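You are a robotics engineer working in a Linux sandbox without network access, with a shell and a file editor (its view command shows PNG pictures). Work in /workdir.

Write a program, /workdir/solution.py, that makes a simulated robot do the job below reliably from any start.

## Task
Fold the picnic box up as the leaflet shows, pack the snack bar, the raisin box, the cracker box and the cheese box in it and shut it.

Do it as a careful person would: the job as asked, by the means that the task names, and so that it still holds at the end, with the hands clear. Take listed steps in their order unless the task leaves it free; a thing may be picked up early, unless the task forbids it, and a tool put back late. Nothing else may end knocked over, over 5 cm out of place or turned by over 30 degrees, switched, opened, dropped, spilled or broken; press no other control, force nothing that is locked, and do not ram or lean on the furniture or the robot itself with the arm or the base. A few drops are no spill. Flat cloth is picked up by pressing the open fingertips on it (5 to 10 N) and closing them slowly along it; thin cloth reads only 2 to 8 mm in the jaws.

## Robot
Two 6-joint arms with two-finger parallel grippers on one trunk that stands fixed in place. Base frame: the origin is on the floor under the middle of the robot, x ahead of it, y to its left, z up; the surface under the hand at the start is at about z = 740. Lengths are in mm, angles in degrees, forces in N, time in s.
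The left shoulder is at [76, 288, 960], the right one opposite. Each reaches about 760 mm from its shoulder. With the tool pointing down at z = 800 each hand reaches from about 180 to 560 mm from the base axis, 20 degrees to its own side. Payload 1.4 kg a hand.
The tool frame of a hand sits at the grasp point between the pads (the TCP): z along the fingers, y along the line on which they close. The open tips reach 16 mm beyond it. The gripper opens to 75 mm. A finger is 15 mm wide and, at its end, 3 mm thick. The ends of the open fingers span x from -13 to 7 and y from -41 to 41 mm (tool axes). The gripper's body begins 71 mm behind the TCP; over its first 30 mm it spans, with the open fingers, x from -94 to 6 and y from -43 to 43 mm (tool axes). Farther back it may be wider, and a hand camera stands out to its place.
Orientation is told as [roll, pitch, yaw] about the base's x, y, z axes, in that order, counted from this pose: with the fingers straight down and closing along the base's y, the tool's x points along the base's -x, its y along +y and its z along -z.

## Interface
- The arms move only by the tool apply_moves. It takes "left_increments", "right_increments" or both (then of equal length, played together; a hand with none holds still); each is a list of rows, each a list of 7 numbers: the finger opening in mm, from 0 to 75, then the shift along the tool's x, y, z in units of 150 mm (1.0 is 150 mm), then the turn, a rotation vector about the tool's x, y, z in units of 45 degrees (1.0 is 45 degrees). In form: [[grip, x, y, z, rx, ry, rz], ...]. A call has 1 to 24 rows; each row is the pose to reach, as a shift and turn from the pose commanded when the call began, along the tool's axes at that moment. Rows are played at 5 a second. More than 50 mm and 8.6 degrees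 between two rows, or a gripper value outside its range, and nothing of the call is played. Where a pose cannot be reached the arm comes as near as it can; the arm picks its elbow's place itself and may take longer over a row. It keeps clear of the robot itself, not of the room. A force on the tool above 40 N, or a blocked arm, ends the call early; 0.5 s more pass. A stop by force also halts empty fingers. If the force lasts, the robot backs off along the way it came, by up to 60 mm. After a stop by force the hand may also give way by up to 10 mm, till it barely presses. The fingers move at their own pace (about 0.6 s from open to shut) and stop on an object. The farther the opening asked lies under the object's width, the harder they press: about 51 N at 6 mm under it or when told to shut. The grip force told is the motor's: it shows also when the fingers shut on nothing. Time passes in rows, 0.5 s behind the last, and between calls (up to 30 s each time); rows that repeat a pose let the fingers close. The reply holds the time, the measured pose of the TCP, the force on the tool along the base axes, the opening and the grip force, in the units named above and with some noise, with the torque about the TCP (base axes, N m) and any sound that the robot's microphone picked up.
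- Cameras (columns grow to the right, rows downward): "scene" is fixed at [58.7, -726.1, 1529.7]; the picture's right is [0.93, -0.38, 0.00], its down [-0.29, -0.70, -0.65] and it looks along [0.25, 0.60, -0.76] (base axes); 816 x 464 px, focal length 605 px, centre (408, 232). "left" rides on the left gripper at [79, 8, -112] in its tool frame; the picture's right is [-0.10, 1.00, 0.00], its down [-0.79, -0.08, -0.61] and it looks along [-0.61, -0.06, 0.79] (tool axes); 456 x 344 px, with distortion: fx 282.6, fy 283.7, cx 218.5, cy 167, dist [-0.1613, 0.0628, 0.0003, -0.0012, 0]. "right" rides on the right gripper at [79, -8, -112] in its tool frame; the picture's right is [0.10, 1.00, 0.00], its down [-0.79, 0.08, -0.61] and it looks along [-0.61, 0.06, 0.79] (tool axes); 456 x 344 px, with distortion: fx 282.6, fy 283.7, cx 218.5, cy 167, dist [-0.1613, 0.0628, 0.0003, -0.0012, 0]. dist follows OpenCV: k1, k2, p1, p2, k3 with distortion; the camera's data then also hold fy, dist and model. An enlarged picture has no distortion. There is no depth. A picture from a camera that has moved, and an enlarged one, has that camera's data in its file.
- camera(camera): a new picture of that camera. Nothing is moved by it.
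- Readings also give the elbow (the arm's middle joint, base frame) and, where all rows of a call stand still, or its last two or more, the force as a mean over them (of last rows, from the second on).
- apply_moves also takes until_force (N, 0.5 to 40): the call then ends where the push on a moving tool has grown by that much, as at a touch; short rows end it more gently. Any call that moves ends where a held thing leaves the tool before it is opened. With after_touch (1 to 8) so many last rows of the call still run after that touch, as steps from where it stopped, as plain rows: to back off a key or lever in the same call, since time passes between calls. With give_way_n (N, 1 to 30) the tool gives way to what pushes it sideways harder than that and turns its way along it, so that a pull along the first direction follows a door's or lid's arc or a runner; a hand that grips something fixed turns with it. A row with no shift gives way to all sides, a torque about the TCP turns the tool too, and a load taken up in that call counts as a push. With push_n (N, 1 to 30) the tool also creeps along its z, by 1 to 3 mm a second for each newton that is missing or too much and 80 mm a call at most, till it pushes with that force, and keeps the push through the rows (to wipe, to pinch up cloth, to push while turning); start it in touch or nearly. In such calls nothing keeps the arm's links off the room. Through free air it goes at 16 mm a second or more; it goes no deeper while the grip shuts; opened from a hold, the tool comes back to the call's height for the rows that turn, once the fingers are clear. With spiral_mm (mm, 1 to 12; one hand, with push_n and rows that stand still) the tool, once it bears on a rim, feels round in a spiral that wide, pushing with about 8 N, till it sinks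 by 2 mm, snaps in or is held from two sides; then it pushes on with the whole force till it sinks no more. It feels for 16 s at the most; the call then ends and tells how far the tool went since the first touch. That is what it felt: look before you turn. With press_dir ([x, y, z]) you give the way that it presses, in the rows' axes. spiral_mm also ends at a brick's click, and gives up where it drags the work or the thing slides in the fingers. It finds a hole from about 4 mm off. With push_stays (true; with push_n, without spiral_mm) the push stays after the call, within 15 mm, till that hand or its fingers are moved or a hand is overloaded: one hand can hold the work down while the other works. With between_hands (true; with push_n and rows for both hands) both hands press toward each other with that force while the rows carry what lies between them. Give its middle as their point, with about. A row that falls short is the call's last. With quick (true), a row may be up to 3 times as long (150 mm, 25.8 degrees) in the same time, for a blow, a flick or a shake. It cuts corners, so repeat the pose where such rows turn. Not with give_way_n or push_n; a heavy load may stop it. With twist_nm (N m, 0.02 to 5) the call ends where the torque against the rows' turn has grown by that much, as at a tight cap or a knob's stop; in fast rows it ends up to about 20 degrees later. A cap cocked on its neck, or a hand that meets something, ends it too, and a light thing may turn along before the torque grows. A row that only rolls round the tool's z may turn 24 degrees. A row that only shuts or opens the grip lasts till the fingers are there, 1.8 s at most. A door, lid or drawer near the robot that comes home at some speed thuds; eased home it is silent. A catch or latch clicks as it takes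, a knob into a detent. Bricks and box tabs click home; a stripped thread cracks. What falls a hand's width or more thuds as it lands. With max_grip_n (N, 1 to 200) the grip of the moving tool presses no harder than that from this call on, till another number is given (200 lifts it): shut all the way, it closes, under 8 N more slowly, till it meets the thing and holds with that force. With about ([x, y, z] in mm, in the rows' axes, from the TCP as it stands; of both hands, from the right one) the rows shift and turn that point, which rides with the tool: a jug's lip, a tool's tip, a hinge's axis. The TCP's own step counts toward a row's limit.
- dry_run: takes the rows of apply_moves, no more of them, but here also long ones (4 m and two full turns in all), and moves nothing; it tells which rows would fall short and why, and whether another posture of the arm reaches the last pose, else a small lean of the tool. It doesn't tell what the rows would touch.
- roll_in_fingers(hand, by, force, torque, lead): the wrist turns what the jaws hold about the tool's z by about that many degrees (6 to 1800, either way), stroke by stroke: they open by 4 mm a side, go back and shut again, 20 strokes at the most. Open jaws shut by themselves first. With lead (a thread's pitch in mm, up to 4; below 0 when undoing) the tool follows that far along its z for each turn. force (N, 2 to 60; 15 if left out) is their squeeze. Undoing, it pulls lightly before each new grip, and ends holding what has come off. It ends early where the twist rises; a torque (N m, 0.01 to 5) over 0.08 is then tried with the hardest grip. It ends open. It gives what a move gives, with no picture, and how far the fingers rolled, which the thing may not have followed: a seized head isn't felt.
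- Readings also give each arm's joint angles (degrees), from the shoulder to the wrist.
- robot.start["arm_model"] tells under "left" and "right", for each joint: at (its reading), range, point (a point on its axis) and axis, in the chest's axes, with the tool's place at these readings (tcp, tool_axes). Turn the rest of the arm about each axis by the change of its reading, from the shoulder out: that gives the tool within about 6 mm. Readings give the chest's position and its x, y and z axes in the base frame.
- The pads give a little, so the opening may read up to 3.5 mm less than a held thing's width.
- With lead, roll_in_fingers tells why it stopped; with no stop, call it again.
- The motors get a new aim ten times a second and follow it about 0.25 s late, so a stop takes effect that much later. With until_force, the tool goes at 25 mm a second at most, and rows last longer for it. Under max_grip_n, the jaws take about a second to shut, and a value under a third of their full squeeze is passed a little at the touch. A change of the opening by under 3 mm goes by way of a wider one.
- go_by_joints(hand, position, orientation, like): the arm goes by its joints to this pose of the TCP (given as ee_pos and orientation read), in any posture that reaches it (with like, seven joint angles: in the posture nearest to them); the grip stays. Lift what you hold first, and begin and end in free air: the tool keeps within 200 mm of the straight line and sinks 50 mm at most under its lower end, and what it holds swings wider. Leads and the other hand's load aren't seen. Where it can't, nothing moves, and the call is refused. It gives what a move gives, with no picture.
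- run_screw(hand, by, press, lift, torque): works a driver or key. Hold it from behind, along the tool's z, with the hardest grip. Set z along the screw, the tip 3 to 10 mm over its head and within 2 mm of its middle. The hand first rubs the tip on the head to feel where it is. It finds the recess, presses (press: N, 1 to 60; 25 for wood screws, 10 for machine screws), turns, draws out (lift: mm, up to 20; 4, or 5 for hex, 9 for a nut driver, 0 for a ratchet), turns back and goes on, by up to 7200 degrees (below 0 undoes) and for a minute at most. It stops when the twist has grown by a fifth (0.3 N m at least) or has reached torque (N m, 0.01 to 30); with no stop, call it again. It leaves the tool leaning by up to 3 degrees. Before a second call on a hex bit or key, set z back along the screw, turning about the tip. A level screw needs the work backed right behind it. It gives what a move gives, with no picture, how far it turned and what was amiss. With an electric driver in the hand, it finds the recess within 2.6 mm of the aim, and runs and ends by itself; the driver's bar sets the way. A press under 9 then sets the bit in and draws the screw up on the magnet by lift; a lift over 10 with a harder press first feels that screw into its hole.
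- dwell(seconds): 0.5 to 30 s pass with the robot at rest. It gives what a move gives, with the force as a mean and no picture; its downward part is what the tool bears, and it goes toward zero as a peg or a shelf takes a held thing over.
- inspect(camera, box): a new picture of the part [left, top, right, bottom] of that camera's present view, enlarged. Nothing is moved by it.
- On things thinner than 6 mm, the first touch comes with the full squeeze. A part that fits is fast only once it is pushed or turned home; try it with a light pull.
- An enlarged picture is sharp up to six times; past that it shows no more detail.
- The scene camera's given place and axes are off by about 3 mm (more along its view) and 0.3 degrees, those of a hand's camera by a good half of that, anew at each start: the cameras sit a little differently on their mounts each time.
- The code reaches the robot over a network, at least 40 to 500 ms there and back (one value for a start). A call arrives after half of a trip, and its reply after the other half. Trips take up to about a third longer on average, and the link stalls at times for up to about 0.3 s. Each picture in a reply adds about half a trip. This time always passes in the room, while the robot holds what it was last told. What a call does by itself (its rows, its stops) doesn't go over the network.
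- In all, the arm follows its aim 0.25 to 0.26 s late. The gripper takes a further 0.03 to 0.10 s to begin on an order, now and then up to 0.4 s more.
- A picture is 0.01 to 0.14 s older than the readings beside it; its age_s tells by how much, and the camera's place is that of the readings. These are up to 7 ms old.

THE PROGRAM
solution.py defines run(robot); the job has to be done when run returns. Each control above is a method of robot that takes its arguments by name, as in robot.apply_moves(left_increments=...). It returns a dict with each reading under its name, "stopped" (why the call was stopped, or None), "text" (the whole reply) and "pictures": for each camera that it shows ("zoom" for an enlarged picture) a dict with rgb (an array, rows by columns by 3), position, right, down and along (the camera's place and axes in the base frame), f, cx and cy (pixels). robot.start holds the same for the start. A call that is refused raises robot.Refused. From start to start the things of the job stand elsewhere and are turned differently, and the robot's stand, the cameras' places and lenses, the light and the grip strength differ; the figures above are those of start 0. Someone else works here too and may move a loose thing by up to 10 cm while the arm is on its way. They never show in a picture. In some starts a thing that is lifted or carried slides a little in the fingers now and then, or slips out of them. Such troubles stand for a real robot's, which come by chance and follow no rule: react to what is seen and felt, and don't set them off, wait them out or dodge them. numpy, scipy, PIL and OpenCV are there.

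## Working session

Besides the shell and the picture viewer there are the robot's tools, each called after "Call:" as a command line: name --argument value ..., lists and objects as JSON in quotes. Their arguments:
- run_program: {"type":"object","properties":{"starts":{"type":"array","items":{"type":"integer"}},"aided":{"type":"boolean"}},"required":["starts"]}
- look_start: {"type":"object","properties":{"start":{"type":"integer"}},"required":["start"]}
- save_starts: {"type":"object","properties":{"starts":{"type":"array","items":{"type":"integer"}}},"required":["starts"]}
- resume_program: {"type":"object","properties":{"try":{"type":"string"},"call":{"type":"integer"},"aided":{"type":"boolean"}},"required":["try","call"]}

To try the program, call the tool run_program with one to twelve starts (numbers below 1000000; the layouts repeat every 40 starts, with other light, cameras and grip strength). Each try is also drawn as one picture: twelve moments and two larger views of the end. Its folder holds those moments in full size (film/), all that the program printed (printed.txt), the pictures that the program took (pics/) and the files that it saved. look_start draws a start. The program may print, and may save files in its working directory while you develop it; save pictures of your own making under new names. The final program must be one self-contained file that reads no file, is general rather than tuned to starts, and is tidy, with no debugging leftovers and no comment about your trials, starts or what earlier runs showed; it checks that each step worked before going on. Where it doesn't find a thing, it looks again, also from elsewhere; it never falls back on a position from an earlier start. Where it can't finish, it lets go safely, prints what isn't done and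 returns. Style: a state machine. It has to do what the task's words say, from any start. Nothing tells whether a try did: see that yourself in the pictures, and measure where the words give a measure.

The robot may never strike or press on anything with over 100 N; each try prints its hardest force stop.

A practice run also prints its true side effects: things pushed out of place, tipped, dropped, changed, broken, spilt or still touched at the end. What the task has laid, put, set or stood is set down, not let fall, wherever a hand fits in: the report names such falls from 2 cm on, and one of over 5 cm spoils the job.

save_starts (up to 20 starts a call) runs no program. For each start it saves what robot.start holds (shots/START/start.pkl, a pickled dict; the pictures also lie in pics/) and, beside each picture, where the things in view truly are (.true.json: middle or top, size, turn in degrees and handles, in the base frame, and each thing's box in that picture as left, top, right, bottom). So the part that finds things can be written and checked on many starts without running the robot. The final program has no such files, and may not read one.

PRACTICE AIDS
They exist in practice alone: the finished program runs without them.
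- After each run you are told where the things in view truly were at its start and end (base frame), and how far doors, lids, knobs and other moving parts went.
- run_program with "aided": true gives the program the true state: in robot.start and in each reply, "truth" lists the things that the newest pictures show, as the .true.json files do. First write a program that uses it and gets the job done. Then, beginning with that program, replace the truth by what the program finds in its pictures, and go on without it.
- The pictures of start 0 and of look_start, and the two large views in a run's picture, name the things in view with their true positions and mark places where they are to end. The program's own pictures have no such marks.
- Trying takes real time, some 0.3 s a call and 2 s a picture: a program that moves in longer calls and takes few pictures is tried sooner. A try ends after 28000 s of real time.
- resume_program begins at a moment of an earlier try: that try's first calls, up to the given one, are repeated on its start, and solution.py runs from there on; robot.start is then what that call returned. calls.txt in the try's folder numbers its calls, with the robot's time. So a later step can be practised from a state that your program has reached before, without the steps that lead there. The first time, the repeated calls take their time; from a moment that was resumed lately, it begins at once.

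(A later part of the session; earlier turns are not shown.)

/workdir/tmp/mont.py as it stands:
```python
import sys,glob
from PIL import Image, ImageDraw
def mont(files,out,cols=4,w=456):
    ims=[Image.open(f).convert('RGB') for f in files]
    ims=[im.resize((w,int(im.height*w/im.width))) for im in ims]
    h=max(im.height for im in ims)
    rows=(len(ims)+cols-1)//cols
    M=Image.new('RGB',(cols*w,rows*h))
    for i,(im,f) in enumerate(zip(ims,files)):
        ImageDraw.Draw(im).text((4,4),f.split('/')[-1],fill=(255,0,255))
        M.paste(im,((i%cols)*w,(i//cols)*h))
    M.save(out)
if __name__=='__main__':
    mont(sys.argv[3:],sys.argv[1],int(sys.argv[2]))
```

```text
truly, at the start (base frame, mm): picnic box middle [310.0, -39.0, 741.0], turned -79.0 degrees; snack bar middle [277.0, 290.0, 750.0], turned 3.0 degrees; picnic box inside top [314.0, -38.0, 743.0], turned -79.0 degrees; raisin box middle [478.0, 276.0, 768.0], turned 121.0 degrees; cracker box middle [398.0, -431.0, 768.0], turned 3.0 degrees; cheese box middle [507.0, -228.0, 765.0], turned 76.0 degrees; picnic box left outer wall middle [283.0, 98.0, 741.0], turned to 0.0 degrees (shut 90.0, open 0.0); picnic box left back ear middle [379.0, 112.0, 741.0], turned to 0.0 degrees (shut 90.0, open 0.0); picnic box left wall top middle [277.0, 133.0, 741.0], turned to 0.0 degrees (shut 90.0, open 0.0); picnic box left inner wall middle [270.0, 166.0, 741.0], turned to 0.0 degrees (shut 90.0, open 0.0); picnic box back wall middle [406.0, -20.0, 741.0], turned to -0.0 degrees (shut 90.0, open 0.0); picnic box left front ear middle [189.0, 75.0, 741.0], turned to -0.0 degrees (shut 90.0, open 0.0); picnic box left lid wing middle [480.0, 116.0, 741.0], turned to 0.0 degrees (shut 90.0, open 0.0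); picnic box front wall middle [214.0, -57.0, 741.0], turned to 0.0 degrees (shut 90.0, open 0.0); picnic box lid middle [501.0, -2.0, 741.0], turned to -0.0 degrees (shut 90.0, open 0.0); picnic box right outer wall middle [336.0, -176.0, 741.0], turned to 0.0 degrees (shut 90.0, open 0.0)
truly, at the end (base frame, mm): picnic box middle [404.0, 7.0, 741.0], turned -86.0 degrees; picnic box left wall top middle [396.0, 112.0, 804.0], turned to 92.1 degrees (shut 90.0, open 0.0); picnic box left outer wall middle [396.0, 115.0, 773.0], turned to 89.6 degrees (shut 90.0, open 0.0); picnic box left inner wall middle [396.0, 108.0, 773.0], turned to 87.2 degrees (shut 90.0, open 0.0); picnic box left lid wing middle [396.0, 104.0, 779.0], turned to 90.1 degrees (shut 90.0, open 0.0); picnic box right wall top middle [412.0, -98.0, 804.0], turned to 91.6 degrees (shut 90.0, open 0.0); picnic box right outer wall middle [412.0, -101.0, 773.0], turned to 89.6 degrees (shut 90.0, open 0.0); picnic box right inner wall middle [412.0, -94.0, 773.0], turned to 87.8 degrees (shut 90.0, open 0.0); picnic box right lid wing middle [411.0, -89.0, 779.0], turned to 91.2 degrees (shut 90.0, open 0.0)
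truly, parts that move: picnic box left outer wall turns from 90 (shut) to 0 (open) degrees: 0 at the start, -0.1 to 90.4 on the way, 89.6 at the end; picnic box left back ear turns from 90 (shut) to 0 (open) degrees: 0 at the start, -39.4 to 151.6 on the way, 89.6 at the end; picnic box left wall top turns from 90 (shut) to 0 (open) degrees: 0 at the start, 0 to 98.2 on the way, 92.1 at the end; picnic box left inner wall turns from 90 (shut) to 0 (open) degrees: 0 at the start, 0 to 111 on the way, 87.2 at the end; picnic box back wall turns from 90 (shut) to 0 (open) degrees: -0 at the start, -0 to 151.7 on the way, 91.2 at the end; picnic box left front ear turns from 90 (shut) to 0 (open) degrees: -0 at the start, -0 to 151.2 on the way, 89.6 at the end; picnic box left lid wing turns from 90 (shut) to 0 (open) degrees: 0 at the start, 0 to 158.1 on the way, 90.1 at the end; picnic box front wall turns from 90 (shut) to 0 (open) degrees: 0 at the start, 0 to 126 on the way, 87 at the end
The box is folded, packed and shut.

start 5048: the program ran to its end; ended at 766 s after 377 calls; force stops 0; side effects: none; picture: runs/084_start5048/film.png
truly, at the start (base frame, mm): picnic box middle [326.0, 52.0, 741.0], turned -72.0 degrees; snack bar middle [343.0, 343.0, 750.0], turned -170.0 degrees; picnic box inside top [330.0, 54.0, 743.0], turned -72.0 degrees; raisin box middle [466.0, 348.0, 768.0], turned -145.0 degrees; cracker box middle [376.0, -285.0, 768.0], turned 130.0 degrees; cheese box middle [499.0, -131.0, 765.0], turned 22.0 degrees; picnic box right outer wall middle [370.0, -80.0, 741.0], turned to 0.0 degrees (shut 90.0, open 0.0); picnic box left back ear middle [375.0, 211.0, 741.0], turned to 0.0 degrees (shut 90.0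, open 0.0); picnic box right front ear middle [277.0, -106.0, 741.0], turned to -0.0 degrees (shut 90.0, open 0.0); picnic box left outer wall middle [282.0, 185.0, 741.0], turned to 0.0 degrees (shut 90.0, open 0.0); picnic box left wall top middle [271.0, 218.0, 741.0], turned to 0.0 degrees (shut 90.0, open 0.0); picnic box right wall top middle [381.0, -114.0, 741.0], turned to 0.0 degrees (shut 90.0, open 0.0); picnic box left inner wall middle [260.0, 251.0, 741.0], turned to 0.0 degrees (shut 90.0, open 0.0); picnic box right inner wall middle [392.0, -146.0, 741.0], turned to 0.0 degrees (shut 90.0, open 0.0); picnic box front wall middle [233.0, 22.0, 741.0], turned to 0.0 degrees (shut 90.0, open 0.0); picnic box right back ear middle [460.0, -45.0, 741.0], turned to 0.0 degrees (shut 90.0, open 0.0)
truly, at the end (base frame, mm): picnic box left wall top middle [388.0, 114.0, 804.0], turned to 92.4 degrees (shut 90.0, open 0.0); picnic box left outer wall middle [388.0, 118.0, 773.0], turned to 89.6 degrees (shut 90.0, open 0.0); picnic box left lid wing middle [388.0, 106.0, 779.0], turned to 91.4 degrees (shut 90.0, open 0.0); picnic box right wall top middle [398.0, -96.0, 804.0], turned to 92.6 degrees (shut 90.0, open 0.0); picnic box right outer wall middle [398.0, -99.0, 773.0], turned to 89.6 degrees (shut 90.0, open 0.0); picnic box right inner wall middle [398.0, -92.0, 773.0], turned to 86.7 degrees (shut 90.0, open 0.0); picnic box right lid wing middle [397.0, -88.0, 779.0], turned to 89.3 degrees (shut 90.0, open 0.0)
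truly, parts that move: picnic box right outer wall turns from 90 (shut) to 0 (open) degrees: 0 at the start, -0.1 to 90.4 on the way, 89.6 at the end; picnic box left back ear turns from 90 (shut) to 0 (open) degrees: 0 at the start, -38.6 to 150 on the way, 89.6 at the end; picnic box right front ear turns from 90 (shut) to 0 (open) degrees: -0 at the start, -22.3 to 155.2 on the way, 89.6 at the end; picnic box left outer wall turns from 90 (shut) to 0 (open) degrees: 0 at the start, -0.1 to 90.4 on the way, 89.6 at the end; picnic box left wall top turns from 90 (shut) to 0 (open) degrees: 0 at the start, 0 to 98.1 on the way, 92.4 at the end; picnic box right wall top turns from 90 (shut) to 0 (open) degrees: 0 at the start, 0 to 94.6 on the way, 92.6 at the end; picnic box left inner wall turns from 90 (shut) to 0 (open) degrees: 0 at the start, 0 to 110.4 on the way, 86.9 at the end; picnic box right inner wall turns from 90 (shut) to 0 (open) degrees: 0 at the start, -0.2 to 110.1 on the way, 86.7 at the end
The box is folded, packed and shut.

start 5049: the program ran to its end; ended at 758 s after 378 calls; force stops 0; side effects: none; picture: runs/084_start5049/film.png
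truly, at the start (base frame, mm): picnic box middle [432.0, 76.0, 741.0], turned -59.0 degrees; snack bar middle [391.0, 463.0, 750.0], turned 96.0 degrees; picnic box inside top [436.0, 78.0, 743.0], turned -59.0 degrees; raisin box middle [485.0, 342.0, 768.0], turned 97.0 degrees; cracker box middle [403.0, -179.0, 768.0], turned 88.0 degrees; cheese box middle [549.0, -211.0, 765.0], turned 8.0 degrees; picnic box right front ear middle [418.0, -89.0, 741.0], turned to -0.0 degrees (shut 90.0, open 0.0); picnic box front wall middle [348.0, 26.0, 741.0], turned to 0.0 degrees (shut 90.0, open 0.0); picnic box right outer wall middle [504.0, -45.0, 741.0], turned to 0.0 degrees (shut 90.0, open 0.0); picnic box right wall top middle [521.0, -75.0, 741.0], turned to 0.0 degrees (shut 90.0, open 0.0); picnic box left front ear middle [280.0, 143.0, 741.0], turned to -0.0 degrees (shut 90.0, open 0.0); picnic box right inner wall middle [539.0, -104.0, 741.0], turned to 0.0 degrees (shut 90.0, open 0.0); picnic box left outer wall middle [361.0, 196.0, 741.0], turned to 0.0 degrees (shut 90.0, open 0.0); picnic box right back ear middle [584.0, 9.0, 741.0], turned to 0.0 degrees (shut 90.0, open 0.0); picnic box back wall middle [517.0, 126.0, 741.0], turned to -0.0 degrees (shut 90.0, open 0.0); picnic box left wall top middle [343.0, 226.0, 741.0], turned to 0.0 degrees (shut 90.0, open 0.0)
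truly, at the end (base frame, mm): picnic box left wall top middle [427.0, 113.0, 804.0], turned to 93.4 degrees (shut 90.0, open 0.0); picnic box left outer wall middle [427.0, 116.0, 773.0], turned to 89.6 degrees (shut 90.0, open 0.0); picnic box right front ear middle [399.0, -99.0, 773.0], turned to 89.6 degrees (shut 90.0, open 0.0); picnic box left inner wall middle [427.0, 109.0, 773.0], turned to 86.0 degrees (shut 90.0, open 0.0); picnic box right wall top middle [438.0, -97.0, 804.0], turned to 93.2 degrees (shut 90.0, open 0.0); picnic box left lid wing middle [427.0, 105.0, 779.0], turned to 90.3 degrees (shut 90.0, open 0.0); picnic box right outer wall middle [438.0, -100.0, 773.0], turned to 89.6 degrees (shut 90.0, open 0.0); picnic box right inner wall middle [438.0, -93.0, 773.0], turned to 86.1 degrees (shut 90.0, open 0.0); picnic box right lid wing middle [437.0, -89.0, 779.0], turned to 90.3 degrees (shut 90.0, open 0.0)
truly, parts that move: picnic box right front ear turns from 90 (shut) to 0 (open) degrees: -0 at the start, -22.8 to 153.4 on the way, 89.6 at the end; picnic box front wall turns from 90 (shut) to 0 (open) degrees: 0 at the start, 0 to 126.4 on the way, 86.6 at the end; picnic box right outer wall turns from 90 (shut) to 0 (open) degrees: 0 at the start, -0.1 to 90.4 on the way, 89.6 at the end; picnic box right wall top turns from 90 (shut) to 0 (open) degrees: 0 at the start, 0 to 98.1 on the way, 93.2 at the end; picnic box left front ear turns from 90 (shut) to 0 (open) degrees: -0 at the start, -0 to 153 on the way, 89.6 at the end; picnic box right inner wall turns from 90 (shut) to 0 (open) degrees: 0 at the start, -0.1 to 110.7 on the way, 86.1 at the end; picnic box left outer wall turns from 90 (shut) to 0 (open) degrees: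 0 at the start, -0.2 to 90.4 on the way, 89.6 at the end; picnic box right back ear turns from 90 (shut) to 0 (open) degrees: 0 at the start, -43.3 to 150.9 on the way, 89.6 at the end
The box is folded, packed and shut.

start 5050: the program ran to its end; ended at 1068 s after 425 calls; force stops 0; side effects: none; picture: runs/084_start5050/film.png
truly, at the start (base frame, mm): picnic box middle [413.0, -29.0, 741.0], turned -107.0 degrees; snack bar middle [564.0, 259.0, 750.0], turned -160.0 degrees; picnic box inside top [417.0, -30.0, 743.0], turned -107.0 degrees; raisin box middle [319.0, 204.0, 768.0], turned 21.0 degrees; cracker box middle [587.0, -311.0, 768.0], turned 84.0 degrees; cheese box middle [390.0, -388.0, 765.0], turned -84.0 degrees; picnic box front wall middle [319.0, -1.0, 741.0], turned to 0.0 degrees (shut 90.0, open 0.0); picnic box left front ear middle [359.0, 128.0, 741.0], turned to -0.0 degrees (shut 90.0, open 0.0); picnic box left outer wall middle [453.0, 105.0, 741.0], turned to 0.0 degrees (shut 90.0, open 0.0); picnic box right front ear middle [281.0, -130.0, 741.0], turned to -0.0 degrees (shut 90.0, open 0.0); picnic box left wall top middle [463.0, 138.0, 741.0], turned to 0.0 degrees (shut 90.0, open 0.0); picnic box left inner wall middle [473.0, 171.0, 741.0], turned to 0.0 degrees (shut 90.0, open 0.0); picnic box right inner wall middle [353.0, -229.0, 741.0], turned to 0.0 degrees (shut 90.0, open 0.0); picnic box right outer wall middle [373.0, -163.0, 741.0], turned to 0.0 degrees (shut 90.0, open 0.0); picnic box back wall middle [507.0, -57.0, 741.0], turned to -0.0 degrees (shut 90.0, open 0.0); picnic box right wall top middle [363.0, -197.0, 741.0], turned to 0.0 degrees (shut 90.0, open 0.0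)
truly, at the end (base frame, mm): picnic box left wall top middle [395.0, 104.0, 804.0], turned to 92.3 degrees (shut 90.0, open 0.0); picnic box right wall top middle [423.0, -105.0, 804.0], turned to 92.5 degrees (shut 90.0, open 0.0); picnic box left outer wall middle [394.0, 107.0, 773.0], turned to 89.6 degrees (shut 90.0, open 0.0); picnic box right outer wall middle [423.0, -108.0, 773.0], turned to 89.6 degrees (shut 90.0, open 0.0); picnic box right inner wall middle [422.0, -101.0, 773.0], turned to 86.9 degrees (shut 90.0, open 0.0); picnic box left lid wing middle [395.0, 95.0, 779.0], turned to 90.9 degrees (shut 90.0, open 0.0); picnic box right lid wing middle [421.0, -97.0, 779.0], turned to 90.4 degrees (shut 90.0, open 0.0)
truly, parts that move: picnic box front wall turns from 90 (shut) to 0 (open) degrees: 0 at the start, 0 to 126.5 on the way, 89.1 at the end; picnic box left front ear turns from 90 (shut) to 0 (open) degrees: -0 at the start, -22.5 to 158.5 on the way, 89.6 at the end; picnic box left outer wall turns from 90 (shut) to 0 (open) degrees: 0 at the start, -1.2 to 90.4 on the way, 89.6 at the end; picnic box right front ear turns from 90 (shut) to 0 (open) degrees: -0 at the start, -0 to 148.9 on the way, 89.6 at the end; picnic box left wall top turns from 90 (shut) to 0 (open) degrees: 0 at the start, 0 to 98.2 on the way, 92.3 at the end; picnic box left inner wall turns from 90 (shut) to 0 (open) degrees: 0 at the start, -0.1 to 108.6 on the way, 87 at the end; picnic box right inner wall turns from 90 (shut) to 0 (open) degrees: 0 at the start, 0 to 108.5 on the way, 86.9 at the end; picnic box right outer wall turns from 90 (shut) to 0 (open) degrees: 0 at the start, -0.1 to 90.3 on the way, 89.6 at the end
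Trying to shut the lid: it does not stay shut.
The box is folded, packed and shut.

start 5051: the program ran to its end; ended at 737 s after 366 calls; force stops 0; side effects: none; picture: runs/084_start5051/film.png
truly, at the start (base frame, mm): picnic box middle [291.0, 38.0, 741.0], turned -88.0 degrees; snack bar middle [433.0, 392.0, 750.0], turned 48.0 degrees; picnic box inside top [295.0, 38.0, 743.0], turned -88.0 degrees; raisin box middle [462.0, 288.0, 768.0], turned -169.0 degrees; cracker box middle [368.0, -317.0, 768.0], turned 1.0 degrees; cheese box middle [343.0, -256.0, 765.0], turned -12.0 degrees; picnic box left back ear middle [382.0, 177.0, 741.0], turned to 0.0 degrees (shut 90.0, open 0.0); picnic box right outer wall middle [297.0, -102.0, 741.0], turned to 0.0 degrees (shut 90.0, open 0.0); picnic box right wall top middle [299.0, -137.0, 741.0], turned to 0.0 degrees (shut 90.0, open 0.0); picnic box left outer wall middle [285.0, 178.0, 741.0], turned to 0.0 degrees (shut 90.0, open 0.0); picnic box right back ear middle [394.0, -93.0, 741.0], turned to 0.0 degrees (shut 90.0, open 0.0); picnic box left wall top middle [284.0, 213.0, 741.0], turned to 0.0 degrees (shut 90.0, open 0.0); picnic box right inner wall middle [300.0, -171.0, 741.0], turned to 0.0 degrees (shut 90.0, open 0.0); picnic box left inner wall middle [282.0, 247.0, 741.0], turned to 0.0 degrees (shut 90.0, open 0.0); picnic box right front ear middle [200.0, -101.0, 741.0], turned to -0.0 degrees (shut 90.0, open 0.0); picnic box left lid wing middle [482.0, 167.0, 741.0], turned to 0.0 degrees (shut 90.0, open 0.0)
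truly, at the end (base frame, mm): picnic box middle [406.0, 3.0, 741.0], turned -87.0 degrees; picnic box left wall top middle [400.0, 108.0, 804.0], turned to 93.1 degrees (shut 90.0, open 0.0); picnic box left front ear middle [361.0, 106.0, 774.0], turned to 89.6 degrees (shut 90.0, open 0.0); picnic box left outer wall middle [399.0, 111.0, 773.0], turned to 89.6 degrees (shut 90.0, open 0.0); picnic box right front ear middle [373.0, -104.0, 774.0], turned to 89.6 degrees (shut 90.0, open 0.0); picnic box right wall top middle [412.0, -102.0, 804.0], turned to 92.3 degrees (shut 90.0, open 0.0); picnic box left inner wall middle [400.0, 104.0, 773.0], turned to 86.2 degrees (shut 90.0, open 0.0); picnic box right outer wall middle [412.0, -105.0, 773.0], turned to 89.6 degrees (shut 90.0, open 0.0); picnic box left lid wing middle [400.0, 100.0, 779.0], turned to 90.3 degrees (shut 90.0, open 0.0); picnic box right inner wall middle [412.0, -98.0, 773.0], turned to 87.0 degrees (shut 90.0, open 0.0); picnic box right lid wing middle [411.0, -93.0, 779.0], turned to 92.8 degrees (shut 90.0, open 0.0)
truly, parts that move: picnic box left back ear turns from 90 (shut) to 0 (open) degrees: 0 at the start, -39.7 to 152.5 on the way, 89.6 at the end; picnic box right outer wall turns from 90 (shut) to 0 (open) degrees: 0 at the start, -0.1 to 90.4 on the way, 89.6 at the end; picnic box right wall top turns from 90 (shut) to 0 (open) degrees: 0 at the start, 0 to 98.3 on the way, 92.3 at the end; picnic box left outer wall turns from 90 (shut) to 0 (open) degrees: 0 at the start, -0.1 to 90.3 on the way, 89.6 at the end; picnic box right back ear turns from 90 (shut) to 0 (open) degrees: 0 at the start, -43.4 to 152.5 on the way, 89.6 at the end; picnic box left wall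 top turns from 90 (shut) to 0 (open) degrees: 0 at the start, 0 to 98.1 on the way, 93.1 at the end; picnic box right inner wall turns from 90 (shut) to 0 (open) degrees: 0 at the start, -0.1 to 111.9 on the way, 87 at the end; picnic box left inner wall turns from 90 (shut) to 0 (open) degrees: 0 at the start, 0 to 108 on the way, 86.2 at the end
The box is folded, packed and shut.

start 5052: the program ran to its end; ended at 777 s after 369 calls; force stops 0; side effects: none; picture: runs/084_start5052/film.png
truly, at the start (base frame, mm): picnic box middle [373.0, -22.0, 741.0], turned -106.0 degrees; snack bar middle [693.0, 282.0, 750.0], turned -16.0 degrees; picnic box inside top [377.0, -23.0, 743.0], turned -106.0 degrees; raisin box middle [569.0, 170.0, 768.0], turned -129.0 degrees; cracker box middle [538.0, -414.0, 768.0], turned 100.0 degrees; cheese box middle [645.0, -305.0, 765.0], turned 3.0 degrees; picnic box right outer wall middle [334.0, -156.0, 741.0], turned to 0.0 degrees (shut 90.0, open 0.0); picnic box right wall top middle [324.0, -189.0, 741.0], turned to 0.0 degrees (shut 90.0, open 0.0); picnic box right inner wall middle [315.0, -222.0, 741.0], turned to 0.0 degrees (shut 90.0, open 0.0); picnic box right back ear middle [428.0, -178.0, 741.0], turned to 0.0 degrees (shut 90.0, open 0.0); picnic box right front ear middle [243.0, -124.0, 741.0], turned to -0.0 degrees (shut 90.0, open 0.0); picnic box back wall middle [467.0, -49.0, 741.0], turned to -0.0 degrees (shut 90.0, open 0.0); picnic box right lid wing middle [528.0, -192.0, 741.0], turned to 0.0 degrees (shut 90.0, open 0.0); picnic box front wall middle [279.0, 6.0, 741.0], turned to 0.0 degrees (shut 90.0, open 0.0); picnic box lid middle [560.0, -76.0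, 741.0], turned to -0.0 degrees (shut 90.0, open 0.0); picnic box left outer wall middle [413.0, 113.0, 741.0], turned to 0.0 degrees (shut 90.0, open 0.0)
truly, at the end (base frame, mm): picnic box left wall top middle [415.0, 103.0, 804.0], turned to 91.6 degrees (shut 90.0, open 0.0); picnic box right front ear middle [381.0, -109.0, 774.0], turned to 89.6 degrees (shut 90.0, open 0.0); picnic box right wall top middle [420.0, -108.0, 804.0], turned to 92.1 degrees (shut 90.0, open 0.0); picnic box left outer wall middle [415.0, 106.0, 773.0], turned to 89.6 degrees (shut 90.0, open 0.0); picnic box right outer wall middle [420.0, -111.0, 773.0], turned to 89.6 degrees (shut 90.0, open 0.0); picnic box left lid wing middle [414.0, 94.0, 779.0], turned to 91.5 degrees (shut 90.0, open 0.0); picnic box right inner wall middle [420.0, -104.0, 773.0], turned to 87.3 degrees (shut 90.0, open 0.0); picnic box right lid wing middle [419.0, -99.0, 779.0], turned to 90.6 degrees (shut 90.0, open 0.0)
truly, parts that move: picnic box right outer wall turns from 90 (shut) to 0 (open) degrees: 0 at the start, -0.1 to 90.4 on the way, 89.6 at the end; picnic box right wall top turns from 90 (shut) to 0 (open) degrees: 0 at the start, 0 to 98.2 on the way, 92.1 at the end; picnic box right inner wall turns from 90 (shut) to 0 (open) degrees: 0 at the start, 0 to 108.5 on the way, 87.3 at the end; picnic box right back ear turns from 90 (shut) to 0 (open) degrees: 0 at the start, -39.8 to 147.4 on the way, 89.6 at the end; picnic box right front ear turns from 90 (shut) to 0 (open) degrees: -0 at the start, -0 to 149.3 on the way, 89.6 at the end; picnic box back wall turns from 90 (shut) to 0 (open) degrees: -0 at the start, -0 to 152 on the way, 91.2 at the end; picnic box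 right lid wing turns from 90 (shut) to 0 (open) degrees: 0 at the start, 0 to 158.8 on the way, 90.6 at the end; picnic box front wall turns from 90 (shut) to 0 (open) degrees: 0 at the start, 0 to 127.2 on the way, 86.5 at the end
The box is folded, packed and shut.

start 5053: the program ran to its end; ended at 857 s after 371 calls; force stops 0; side effects: none; picture: runs/084_start5053/film.png
truly, at the start (base frame, mm): picnic box middle [344.0, -124.0, 741.0], turned -86.0 degrees; snack bar middle [286.0, 209.0, 750.0], turned 153.0 degrees; picnic box inside top [348.0, -124.0, 743.0], turned -86.0 degrees; raisin box middle [391.0, 167.0, 768.0], turned 163.0 degrees; cracker box middle [241.0, -365.0, 768.0], turned 62.0 degrees; cheese box middle [530.0, -332.0, 765.0], turned 125.0 degrees; picnic box right front ear middle [257.0, -265.0, 741.0], turned to -0.0 degrees (shut 90.0, open 0.0); picnic box right outer wall middle [354.0, -264.0, 741.0], turned to 0.0 degrees (shut 90.0, open 0.0); picnic box right wall top middle [356.0, -299.0, 741.0], turned to 0.0 degrees (shut 90.0, open 0.0); picnic box right inner wall middle [358.0, -333.0, 741.0], turned to 0.0 degrees (shut 90.0, open 0.0); picnic box front wall middle [247.0, -131.0, 741.0], turned to 0.0 degrees (shut 90.0, open 0.0); picnic box right back ear middle [450.0, -252.0, 741.0], turned to 0.0 degrees (shut 90.0, open 0.0); picnic box left front ear middle [239.0, 4.0, 741.0], turned to -0.0 degrees (shut 90.0, open 0.0); picnic box left wall top middle [333.0, 50.0, 741.0], turned to 0.0 degrees (shut 90.0, open 0.0); picnic box left outer wall middle [335.0, 16.0, 741.0], turned to 0.0 degrees (shut 90.0, open 0.0); picnic box left inner wall middle [330.0, 85.0, 741.0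], turned to 0.0 degrees (shut 90.0, open 0.0)
truly, at the end (base frame, mm): picnic box right front ear middle [375.0, -111.0, 774.0], turned to 89.6 degrees (shut 90.0, open 0.0); picnic box right wall top middle [414.0, -108.0, 804.0], turned to 92.9 degrees (shut 90.0, open 0.0); picnic box left wall top middle [398.0, 102.0, 805.0], turned to 90.1 degrees (shut 90.0, open 0.0); picnic box right outer wall middle [414.0, -112.0, 773.0], turned to 89.6 degrees (shut 90.0, open 0.0); picnic box left outer wall middle [398.0, 105.0, 773.0], turned to 89.6 degrees (shut 90.0, open 0.0); picnic box right inner wall middle [413.0, -104.0, 773.0], turned to 86.4 degrees (shut 90.0, open 0.0); picnic box right lid wing middle [413.0, -100.0, 779.0], turned to 91.2 degrees (shut 90.0, open 0.0); picnic box left lid wing middle [399.0, 93.0, 779.0], turned to 90.6 degrees (shut 90.0, open 0.0)
truly, parts that move: picnic box right front ear turns from 90 (shut) to 0 (open) degrees: -0 at the start, -22.8 to 154.9 on the way, 89.6 at the end; picnic box right outer wall turns from 90 (shut) to 0 (open) degrees: 0 at the start, -0.1 to 90.3 on the way, 89.6 at the end; picnic box right wall top turns from 90 (shut) to 0 (open) degrees: 0 at the start, 0 to 98.4 on the way, 92.9 at the end; picnic box right inner wall turns from 90 (shut) to 0 (open) degrees: 0 at the start, -0.2 to 108.8 on the way, 86.4 at the end; picnic box front wall turns from 90 (shut) to 0 (open) degrees: 0 at the start, 0 to 126.4 on the way, 86.2 at the end; picnic box right back ear turns from 90 (shut) to 0 (open) degrees: 0 at the start, -39.3 to 149.2 on the way, 89.6 at the end; picnic box left front ear turns from 90 (shut) to 0 (open) degrees: -0 at the start, -0 to 152.3 on the way, 89.6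 at the end; picnic box left wall top turns from 90 (shut) to 0 (open) degrees: 0 at the start, 0 to 98.2 on the way, 90.1 at the end
The box is folded, packed and shut.

start 5054: the program ran to its end; ended at 736 s after 365 calls; force stops 0; side effects: none; picture: runs/084_start5054/film.png
truly, at the start (base frame, mm): picnic box middle [439.0, 131.0, 741.0], turned -55.0 degrees; snack bar middle [356.0, 460.0, 750.0], turned -15.0 degrees; picnic box inside top [442.0, 133.0, 743.0], turned -55.0 degrees; raisin box middle [415.0, 383.0, 768.0], turned -30.0 degrees; cracker box middle [458.0, -306.0, 768.0], turned 121.0 degrees; cheese box middle [543.0, -258.0, 765.0], turned -148.0 degrees; picnic box left outer wall middle [358.0, 246.0, 741.0], turned to 0.0 degrees (shut 90.0, open 0.0); picnic box left front ear middle [282.0, 186.0, 741.0], turned to -0.0 degrees (shut 90.0, open 0.0); picnic box left wall top middle [338.0, 274.0, 741.0], turned to 0.0 degrees (shut 90.0, open 0.0); picnic box left inner wall middle [319.0, 302.0, 741.0], turned to 0.0 degrees (shut 90.0, open 0.0); picnic box front wall middle [359.0, 75.0, 741.0], turned to 0.0 degrees (shut 90.0, open 0.0); picnic box left back ear middle [440.0, 297.0, 741.0], turned to 0.0 degrees (shut 90.0, open 0.0); picnic box back wall middle [519.0, 187.0, 741.0], turned to -0.0 degrees (shut 90.0, open 0.0); picnic box left lid wing middle [530.0, 342.0, 741.0], turned to 0.0 degrees (shut 90.0, open 0.0); picnic box right front ear middle [437.0, -35.0, 741.0], turned to -0.0 degrees (shut 90.0, open 0.0); picnic box right outer wall middle [519.0, 16.0, 741.0], turned to 0.0 degrees (shut 90.0, open 0.0)
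truly, at the end (base frame, mm): picnic box left wall top middle [431.0, 109.0, 804.0], turned to 92.4 degrees (shut 90.0, open 0.0); picnic box right front ear middle [403.0, -103.0, 774.0], turned to 89.5 degrees (shut 90.0, open 0.0); picnic box left front ear middle [392.0, 107.0, 774.0], turned to 89.5 degrees (shut 90.0, open 0.0); picnic box right wall top middle [443.0, -101.0, 804.0], turned to 93.0 degrees (shut 90.0, open 0.0); picnic box left outer wall middle [431.0, 113.0, 773.0], turned to 89.6 degrees (shut 90.0, open 0.0); picnic box right outer wall middle [443.0, -104.0, 773.0], turned to 89.6 degrees (shut 90.0, open 0.0); picnic box left lid wing middle [431.0, 101.0, 779.0], turned to 91.4 degrees (shut 90.0, open 0.0); picnic box right inner wall middle [442.0, -97.0, 773.0], turned to 86.3 degrees (shut 90.0, open 0.0); picnic box right lid wing middle [442.0, -92.0, 779.0], turned to 90.5 degrees (shut 90.0, open 0.0)
truly, parts that move: picnic box left outer wall turns from 90 (shut) to 0 (open) degrees: 0 at the start, -0.2 to 90.4 on the way, 89.6 at the end; picnic box left front ear turns from 90 (shut) to 0 (open) degrees: -0 at the start, -0 to 156.2 on the way, 89.5 at the end; picnic box left wall top turns from 90 (shut) to 0 (open) degrees: 0 at the start, 0 to 98.4 on the way, 92.4 at the end; picnic box left inner wall turns from 90 (shut) to 0 (open) degrees: 0 at the start, 0 to 110 on the way, 86.9 at the end; picnic box front wall turns from 90 (shut) to 0 (open) degrees: 0 at the start, 0 to 126.2 on the way, 85.2 at the end; picnic box left back ear turns from 90 (shut) to 0 (open) degrees: 0 at the start, -39.1 to 148.3 on the way, 89.6 at the end; picnic box back wall turns from 90 (shut) to 0 (open) degrees: -0 at the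 start, -0 to 151.2 on the way, 91.2 at the end; picnic box left lid wing turns from 90 (shut) to 0 (open) degrees: 0 at the start, 0 to 160.9 on the way, 91.4 at the end
The box is folded, packed and shut.

start 5055: the program ran to its end; ended at 765 s after 368 calls; force stops 0; side effects: none; picture: runs/084_start5055/film.png
truly, at the start (base frame, mm): picnic box middle [344.0, -35.0, 741.0], turned -94.0 degrees; snack bar middle [590.0, 255.0, 750.0], turned -34.0 degrees; picnic box inside top [348.0, -36.0, 743.0], turned -94.0 degrees; raisin box middle [476.0, 378.0, 768.0], turned 111.0 degrees; cracker box middle [516.0, -281.0, 768.0], turned 100.0 degrees; cheese box middle [235.0, -326.0, 765.0], turned -81.0 degrees; picnic box right outer wall middle [333.0, -175.0, 741.0], turned to 0.0 degrees (shut 90.0, open 0.0); picnic box right wall top middle [331.0, -210.0, 741.0], turned to 0.0 degrees (shut 90.0, open 0.0); picnic box right back ear middle [430.0, -177.0, 741.0], turned to 0.0 degrees (shut 90.0, open 0.0); picnic box right inner wall middle [328.0, -244.0, 741.0], turned to 0.0 degrees (shut 90.0, open 0.0); picnic box right front ear middle [237.0, -162.0, 741.0], turned to -0.0 degrees (shut 90.0, open 0.0); picnic box back wall middle [442.0, -43.0, 741.0], turned to -0.0 degrees (shut 90.0, open 0.0); picnic box right lid wing middle [530.0, -170.0, 741.0], turned to 0.0 degrees (shut 90.0, open 0.0); picnic box front wall middle [246.0, -28.0, 741.0], turned to 0.0 degrees (shut 90.0, open 0.0); picnic box lid middle [538.0, -50.0, 741.0], turned to -0.0 degrees (shut 90.0, open 0.0); picnic box left outer wall middle [354.0, 104.0, 741.0], turned to 0.0 degrees (shut 90.0, open 0.0)
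truly, at the end (base frame, mm): picnic box middle [404.0, -2.0, 741.0], turned -92.0 degrees; picnic box right wall top middle [402.0, -107.0, 804.0], turned to 92.4 degrees (shut 90.0, open 0.0); picnic box right front ear middle [363.0, -106.0, 774.0], turned to 89.6 degrees (shut 90.0, open 0.0); picnic box right outer wall middle [401.0, -110.0, 773.0], turned to 89.6 degrees (shut 90.0, open 0.0); picnic box left wall top middle [407.0, 103.0, 805.0], turned to 86.0 degrees (shut 90.0, open 0.0); picnic box left front ear middle [369.0, 104.0, 774.0], turned to 89.6 degrees (shut 90.0, open 0.0); picnic box left outer wall middle [407.0, 107.0, 773.0], turned to 89.6 degrees (shut 90.0, open 0.0); picnic box right inner wall middle [402.0, -103.0, 773.0], turned to 86.9 degrees (shut 90.0, open 0.0); picnic box right lid wing middle [401.0, -98.0, 779.0], turned to 90.6 degrees (shut 90.0, open 0.0); picnic box left inner wall middle [407.0, 100.0, 774.0], turned to 93.3 degrees (shut 90.0, open 0.0); picnic box left lid wing middle [406.0, 95.0, 779.0], turned to 89.8 degrees (shut 90.0, open 0.0)
truly, parts that move: picnic box right outer wall turns from 90 (shut) to 0 (open) degrees: 0 at the start, -0.2 to 90.4 on the way, 89.6 at the end; picnic box right wall top turns from 90 (shut) to 0 (open) degrees: 0 at the start, 0 to 98.2 on the way, 92.4 at the end; picnic box right back ear turns from 90 (shut) to 0 (open) degrees: 0 at the start, -38.5 to 148.9 on the way, 89.6 at the end; picnic box right inner wall turns from 90 (shut) to 0 (open) degrees: 0 at the start, 0 to 108.9 on the way, 86.9 at the end; picnic box right front ear turns from 90 (shut) to 0 (open) degrees: -0 at the start, -0 to 151.1 on the way, 89.6 at the end; picnic box back wall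 turns from 90 (shut) to 0 (open) degrees: -0 at the start, -0 to 150.9 on the way, 91.2 at the end; picnic box right lid wing turns from 90 (shut) to 0 (open) degrees: 0 at the start, 0 to 158.9 on the way, 90.6 at the end; picnic box front wall turns from 90 (shut) to 0 (open) degrees: 0 at the start, 0 to 126.3 on the way, 86.5 at the end
The box is folded, packed and shut.
```

```bash
cd /workdir; F=""; for s in $(seq 5044 5055); do f=$(ls runs/084_start$s/pics/*_right.png | tail -1); F="$F $f"; done; python3 tmp/mont.py tmp/m1.png 4 $F; echo $F; ls runs/084_start5045/pics/*.png | tail -16; ls runs/084_start5045/film
```

```text
runs/084_start5044/pics/437_right.png runs/084_start5045/pics/412_right.png runs/084_start5046/pics/424_right.png runs/084_start5047/pics/413_right.png runs/084_start5048/pics/426_right.png runs/084_start5049/pics/427_right.png runs/084_start5050/pics/478_right.png runs/084_start5051/pics/415_right.png runs/084_start5052/pics/418_right.png runs/084_start5053/pics/423_right.png runs/084_start5054/pics/413_right.png runs/084_start5055/pics/417_right.png
runs/084_start5045/pics/314_right.png
runs/084_start5045/pics/319_left.png
runs/084_start5045/pics/327_right.png
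runs/084_start5045/pics/331_left.png
runs/084_start5045/pics/338_left.png
runs/084_start5045/pics/339_right.png
runs/084_start5045/pics/353_left.png
runs/084_start5045/pics/354_right.png
runs/084_start5045/pics/368_left.png
runs/084_start5045/pics/369_right.png
runs/084_start5045/pics/381_left.png
runs/084_start5045/pics/382_right.png
runs/084_start5045/pics/391_left.png
runs/084_start5045/pics/392_right.png
runs/084_start5045/pics/411_left.png
runs/084_start5045/pics/412_right.png
00_0s.png
01_28s.png
02_54s.png
03_93s.png
04_119s.png
05_173s.png
06_222s.png
07_309s.png
08_385s.png
09_537s.png
10_629s.png
11_726s.png
```

View /workdir/tmp/m1.png

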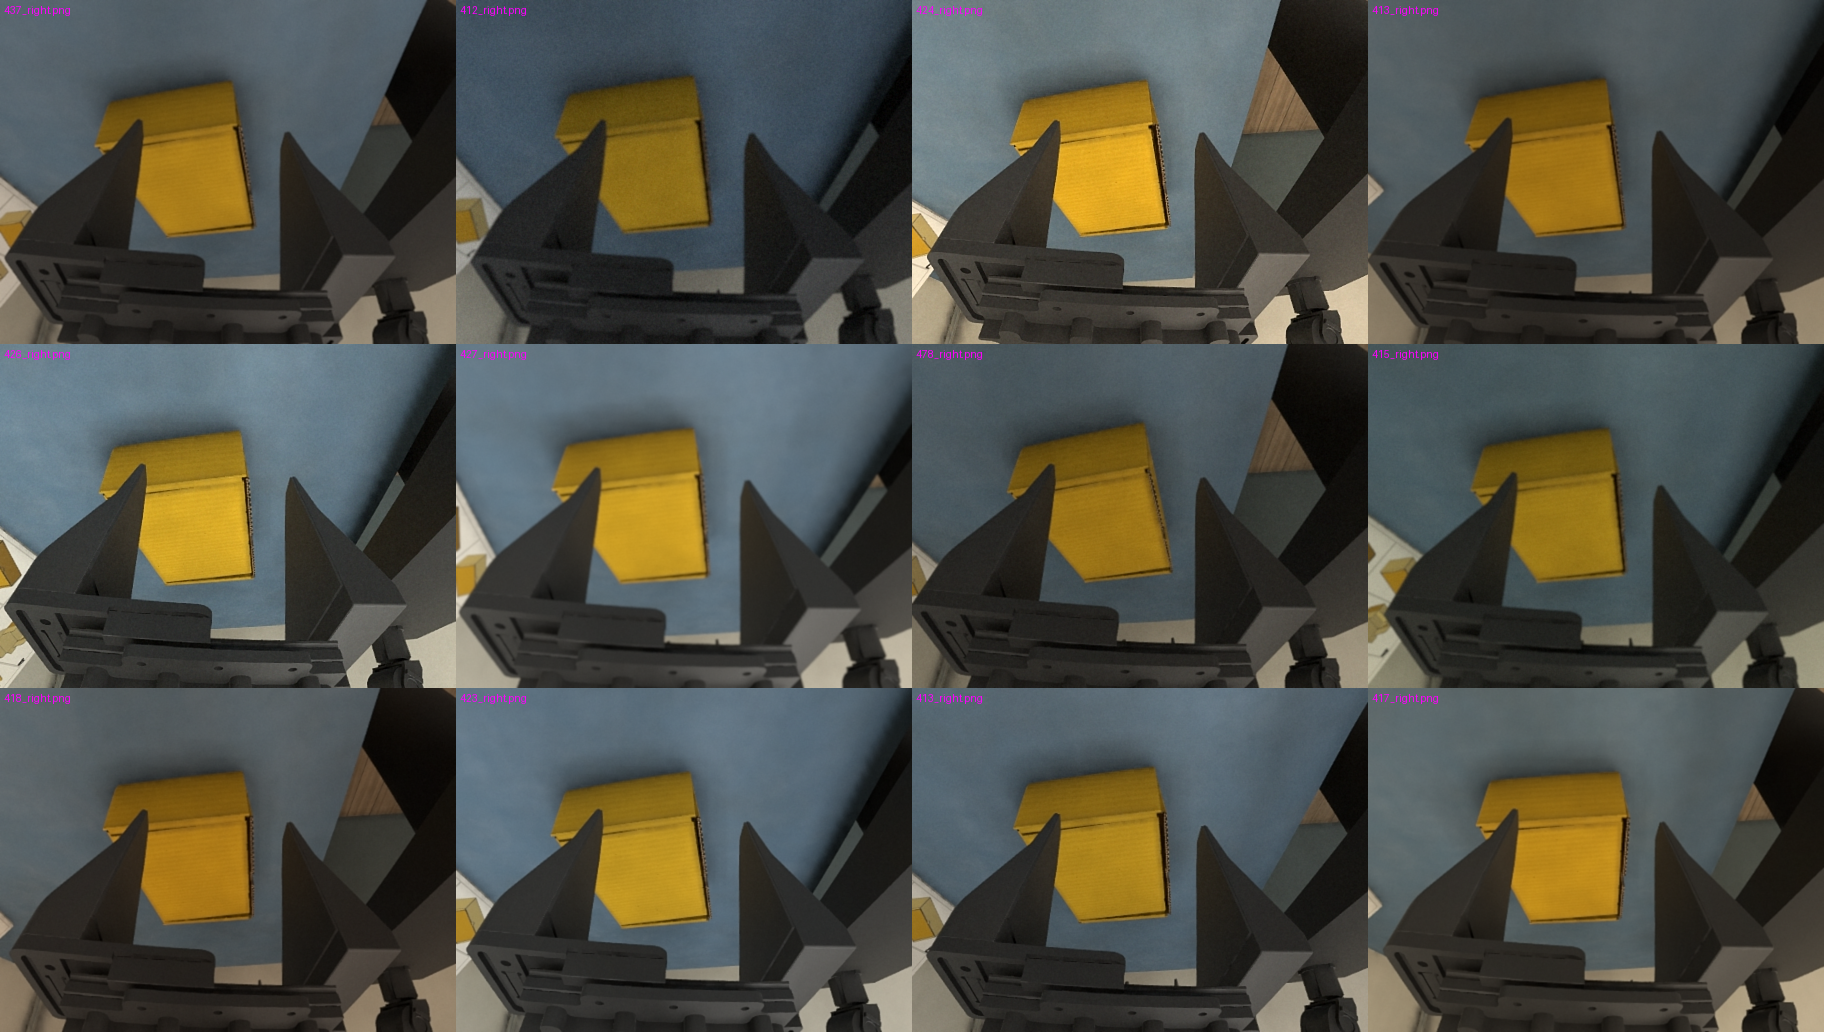

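```bash
cd /workdir; F=""; for s in $(seq 5044 5055); do n=11; [ $s = 5050 ] && n=0; if [ $n = 0 ]; then ls runs/084_start$s/pics/*.png | tail -28 | xargs -n1 basename | tr '\n' ' '; else f=$(ls runs/084_start$s/pics/*.png | tail -$n | head -1); F="$F $f"; fi; done; echo; echo $F; python3 tmp/mont.py tmp/m2.png 4 $F
```

```text
308_left.png 313_right.png 320_right.png 324_left.png 332_right.png 336_left.png 342_left.png 344_right.png 357_left.png 358_right.png 372_left.png 373_right.png 386_left.png 387_right.png 395_left.png 396_right.png 415_left.png 416_right.png 423_scene.png 425_left.png 426_right.png 434_right.png 448_left.png 449_right.png 457_left.png 458_right.png 477_left.png 478_right.png 
runs/084_start5044/pics/364_right.png runs/084_start5045/pics/339_right.png runs/084_start5046/pics/351_right.png runs/084_start5047/pics/340_right.png runs/084_start5048/pics/353_right.png runs/084_start5049/pics/354_right.png runs/084_start5051/pics/341_right.png runs/084_start5052/pics/344_right.png runs/084_start5053/pics/350_right.png runs/084_start5054/pics/340_right.png runs/084_start5055/pics/344_right.png
```

View /workdir/tmp/m2.png

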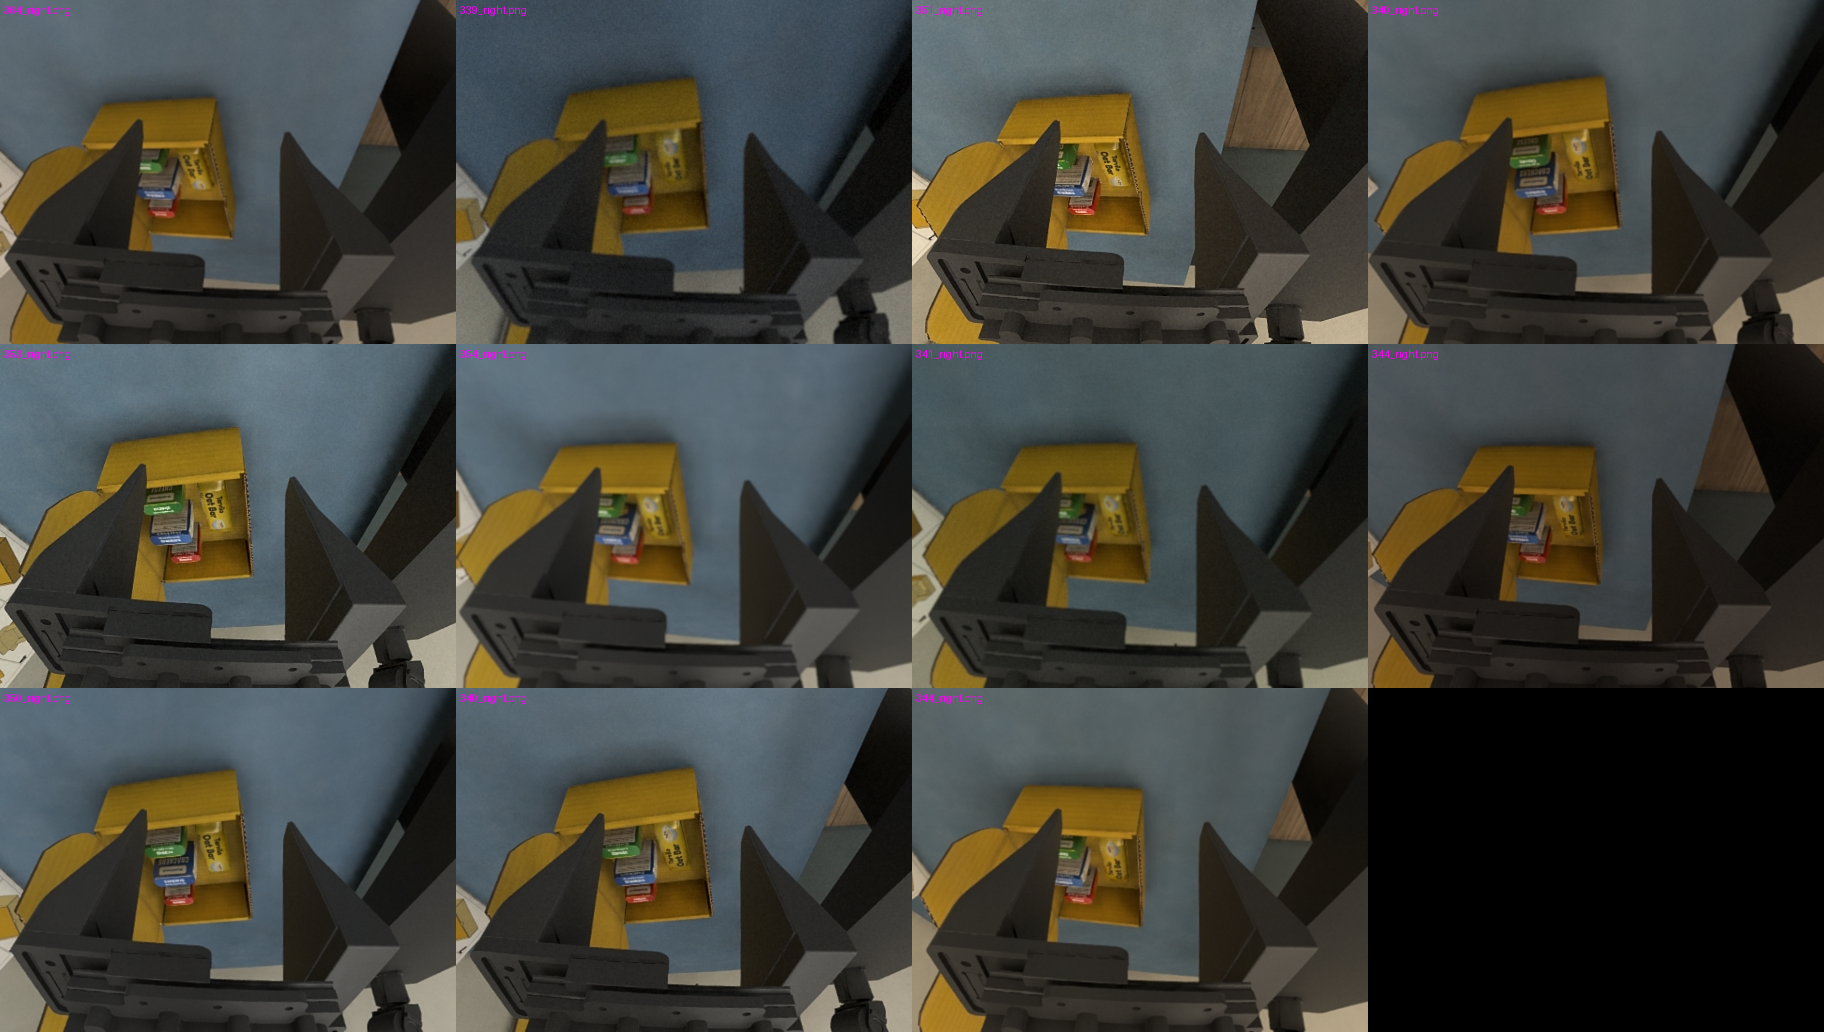

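```bash
cd /workdir; R=runs/084_start5050/pics; python3 tmp/mont.py tmp/m3.png 4 $R/344_right.png $R/416_right.png $R/434_right.png $R/477_left.png $(ls runs/084_start5055/pics/*_left.png | tail -6 | head -1) $(ls runs/084_start5055/pics/*_left.png | tail -1) $(ls runs/084_start5045/pics/*_left.png | tail -6 | head -1) $(ls runs/084_start5045/pics/*_left.png | tail -1); grep -n -i "click" runs/084_start5055/calls.txt | head; head -60 runs/084_start5044/calls.txt | cut -c1-200; ls runs/084_start5044/pics/*.png | head -30 | xargs -n1 basename | tr '\n' ' '
```

```text
1 2.9 s apply_moves
2 3.0 s camera
3 3.8 s camera
4 7.7 s apply_moves
5 8.8 s dwell
6 8.9 s camera
7 9.5 s camera
8 12.1 s apply_moves
9 13.2 s dwell
10 13.3 s camera
11 14.0 s camera
12 16.8 s apply_moves
13 18.0 s dwell
14 18.1 s camera
15 18.7 s camera
16 21.5 s apply_moves
17 22.6 s dwell
18 22.8 s camera
19 23.4 s camera
20 25.6 s apply_moves
21 26.7 s dwell
22 26.8 s camera
23 27.4 s camera
24 30.6 s apply_moves
25 31.7 s dwell
26 31.8 s camera
27 32.4 s camera
28 37.1 s apply_moves
29 37.2 s camera
30 37.4 s camera
31 39.2 s apply_moves
32 39.4 s camera
33 39.5 s camera
34 45.1 s apply_moves
35 45.2 s camera
36 47.9 s apply_moves
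37 51.2 s apply_moves
38 52.2 s apply_moves
39 54.9 s apply_moves
40 55.9 s apply_moves
41 57.1 s apply_moves
42 58.1 s apply_moves
43 60.2 s apply_moves
44 61.2 s apply_moves
45 63.3 s apply_moves
46 66.6 s apply_moves
47 66.7 s camera
48 70.3 s apply_moves
49 70.4 s camera
50 70.6 s camera
51 75.8 s apply_moves
52 75.9 s camera
53 76.1 s camera
54 78.0 s apply_moves
55 78.1 s camera
56 78.3 s camera
57 82.8 s apply_moves
58 82.9 s camera
59 85.6 s apply_moves
60 89.6 s apply_moves
000_left.png 000_right.png 000_scene.png 002_scene.png 003_scene.png 006_left.png 008_right.png 011_left.png 012_right.png 016_left.png 017_right.png 021_left.png 022_right.png 026_left.png 027_right.png 030_left.png 032_right.png 035_left.png 036_right.png 038_left.png 039_right.png 042_left.png 057_scene.png 059_left.png 060_right.png 063_left.png 064_right.png 066_left.png 067_right.png 070_left.png 
```

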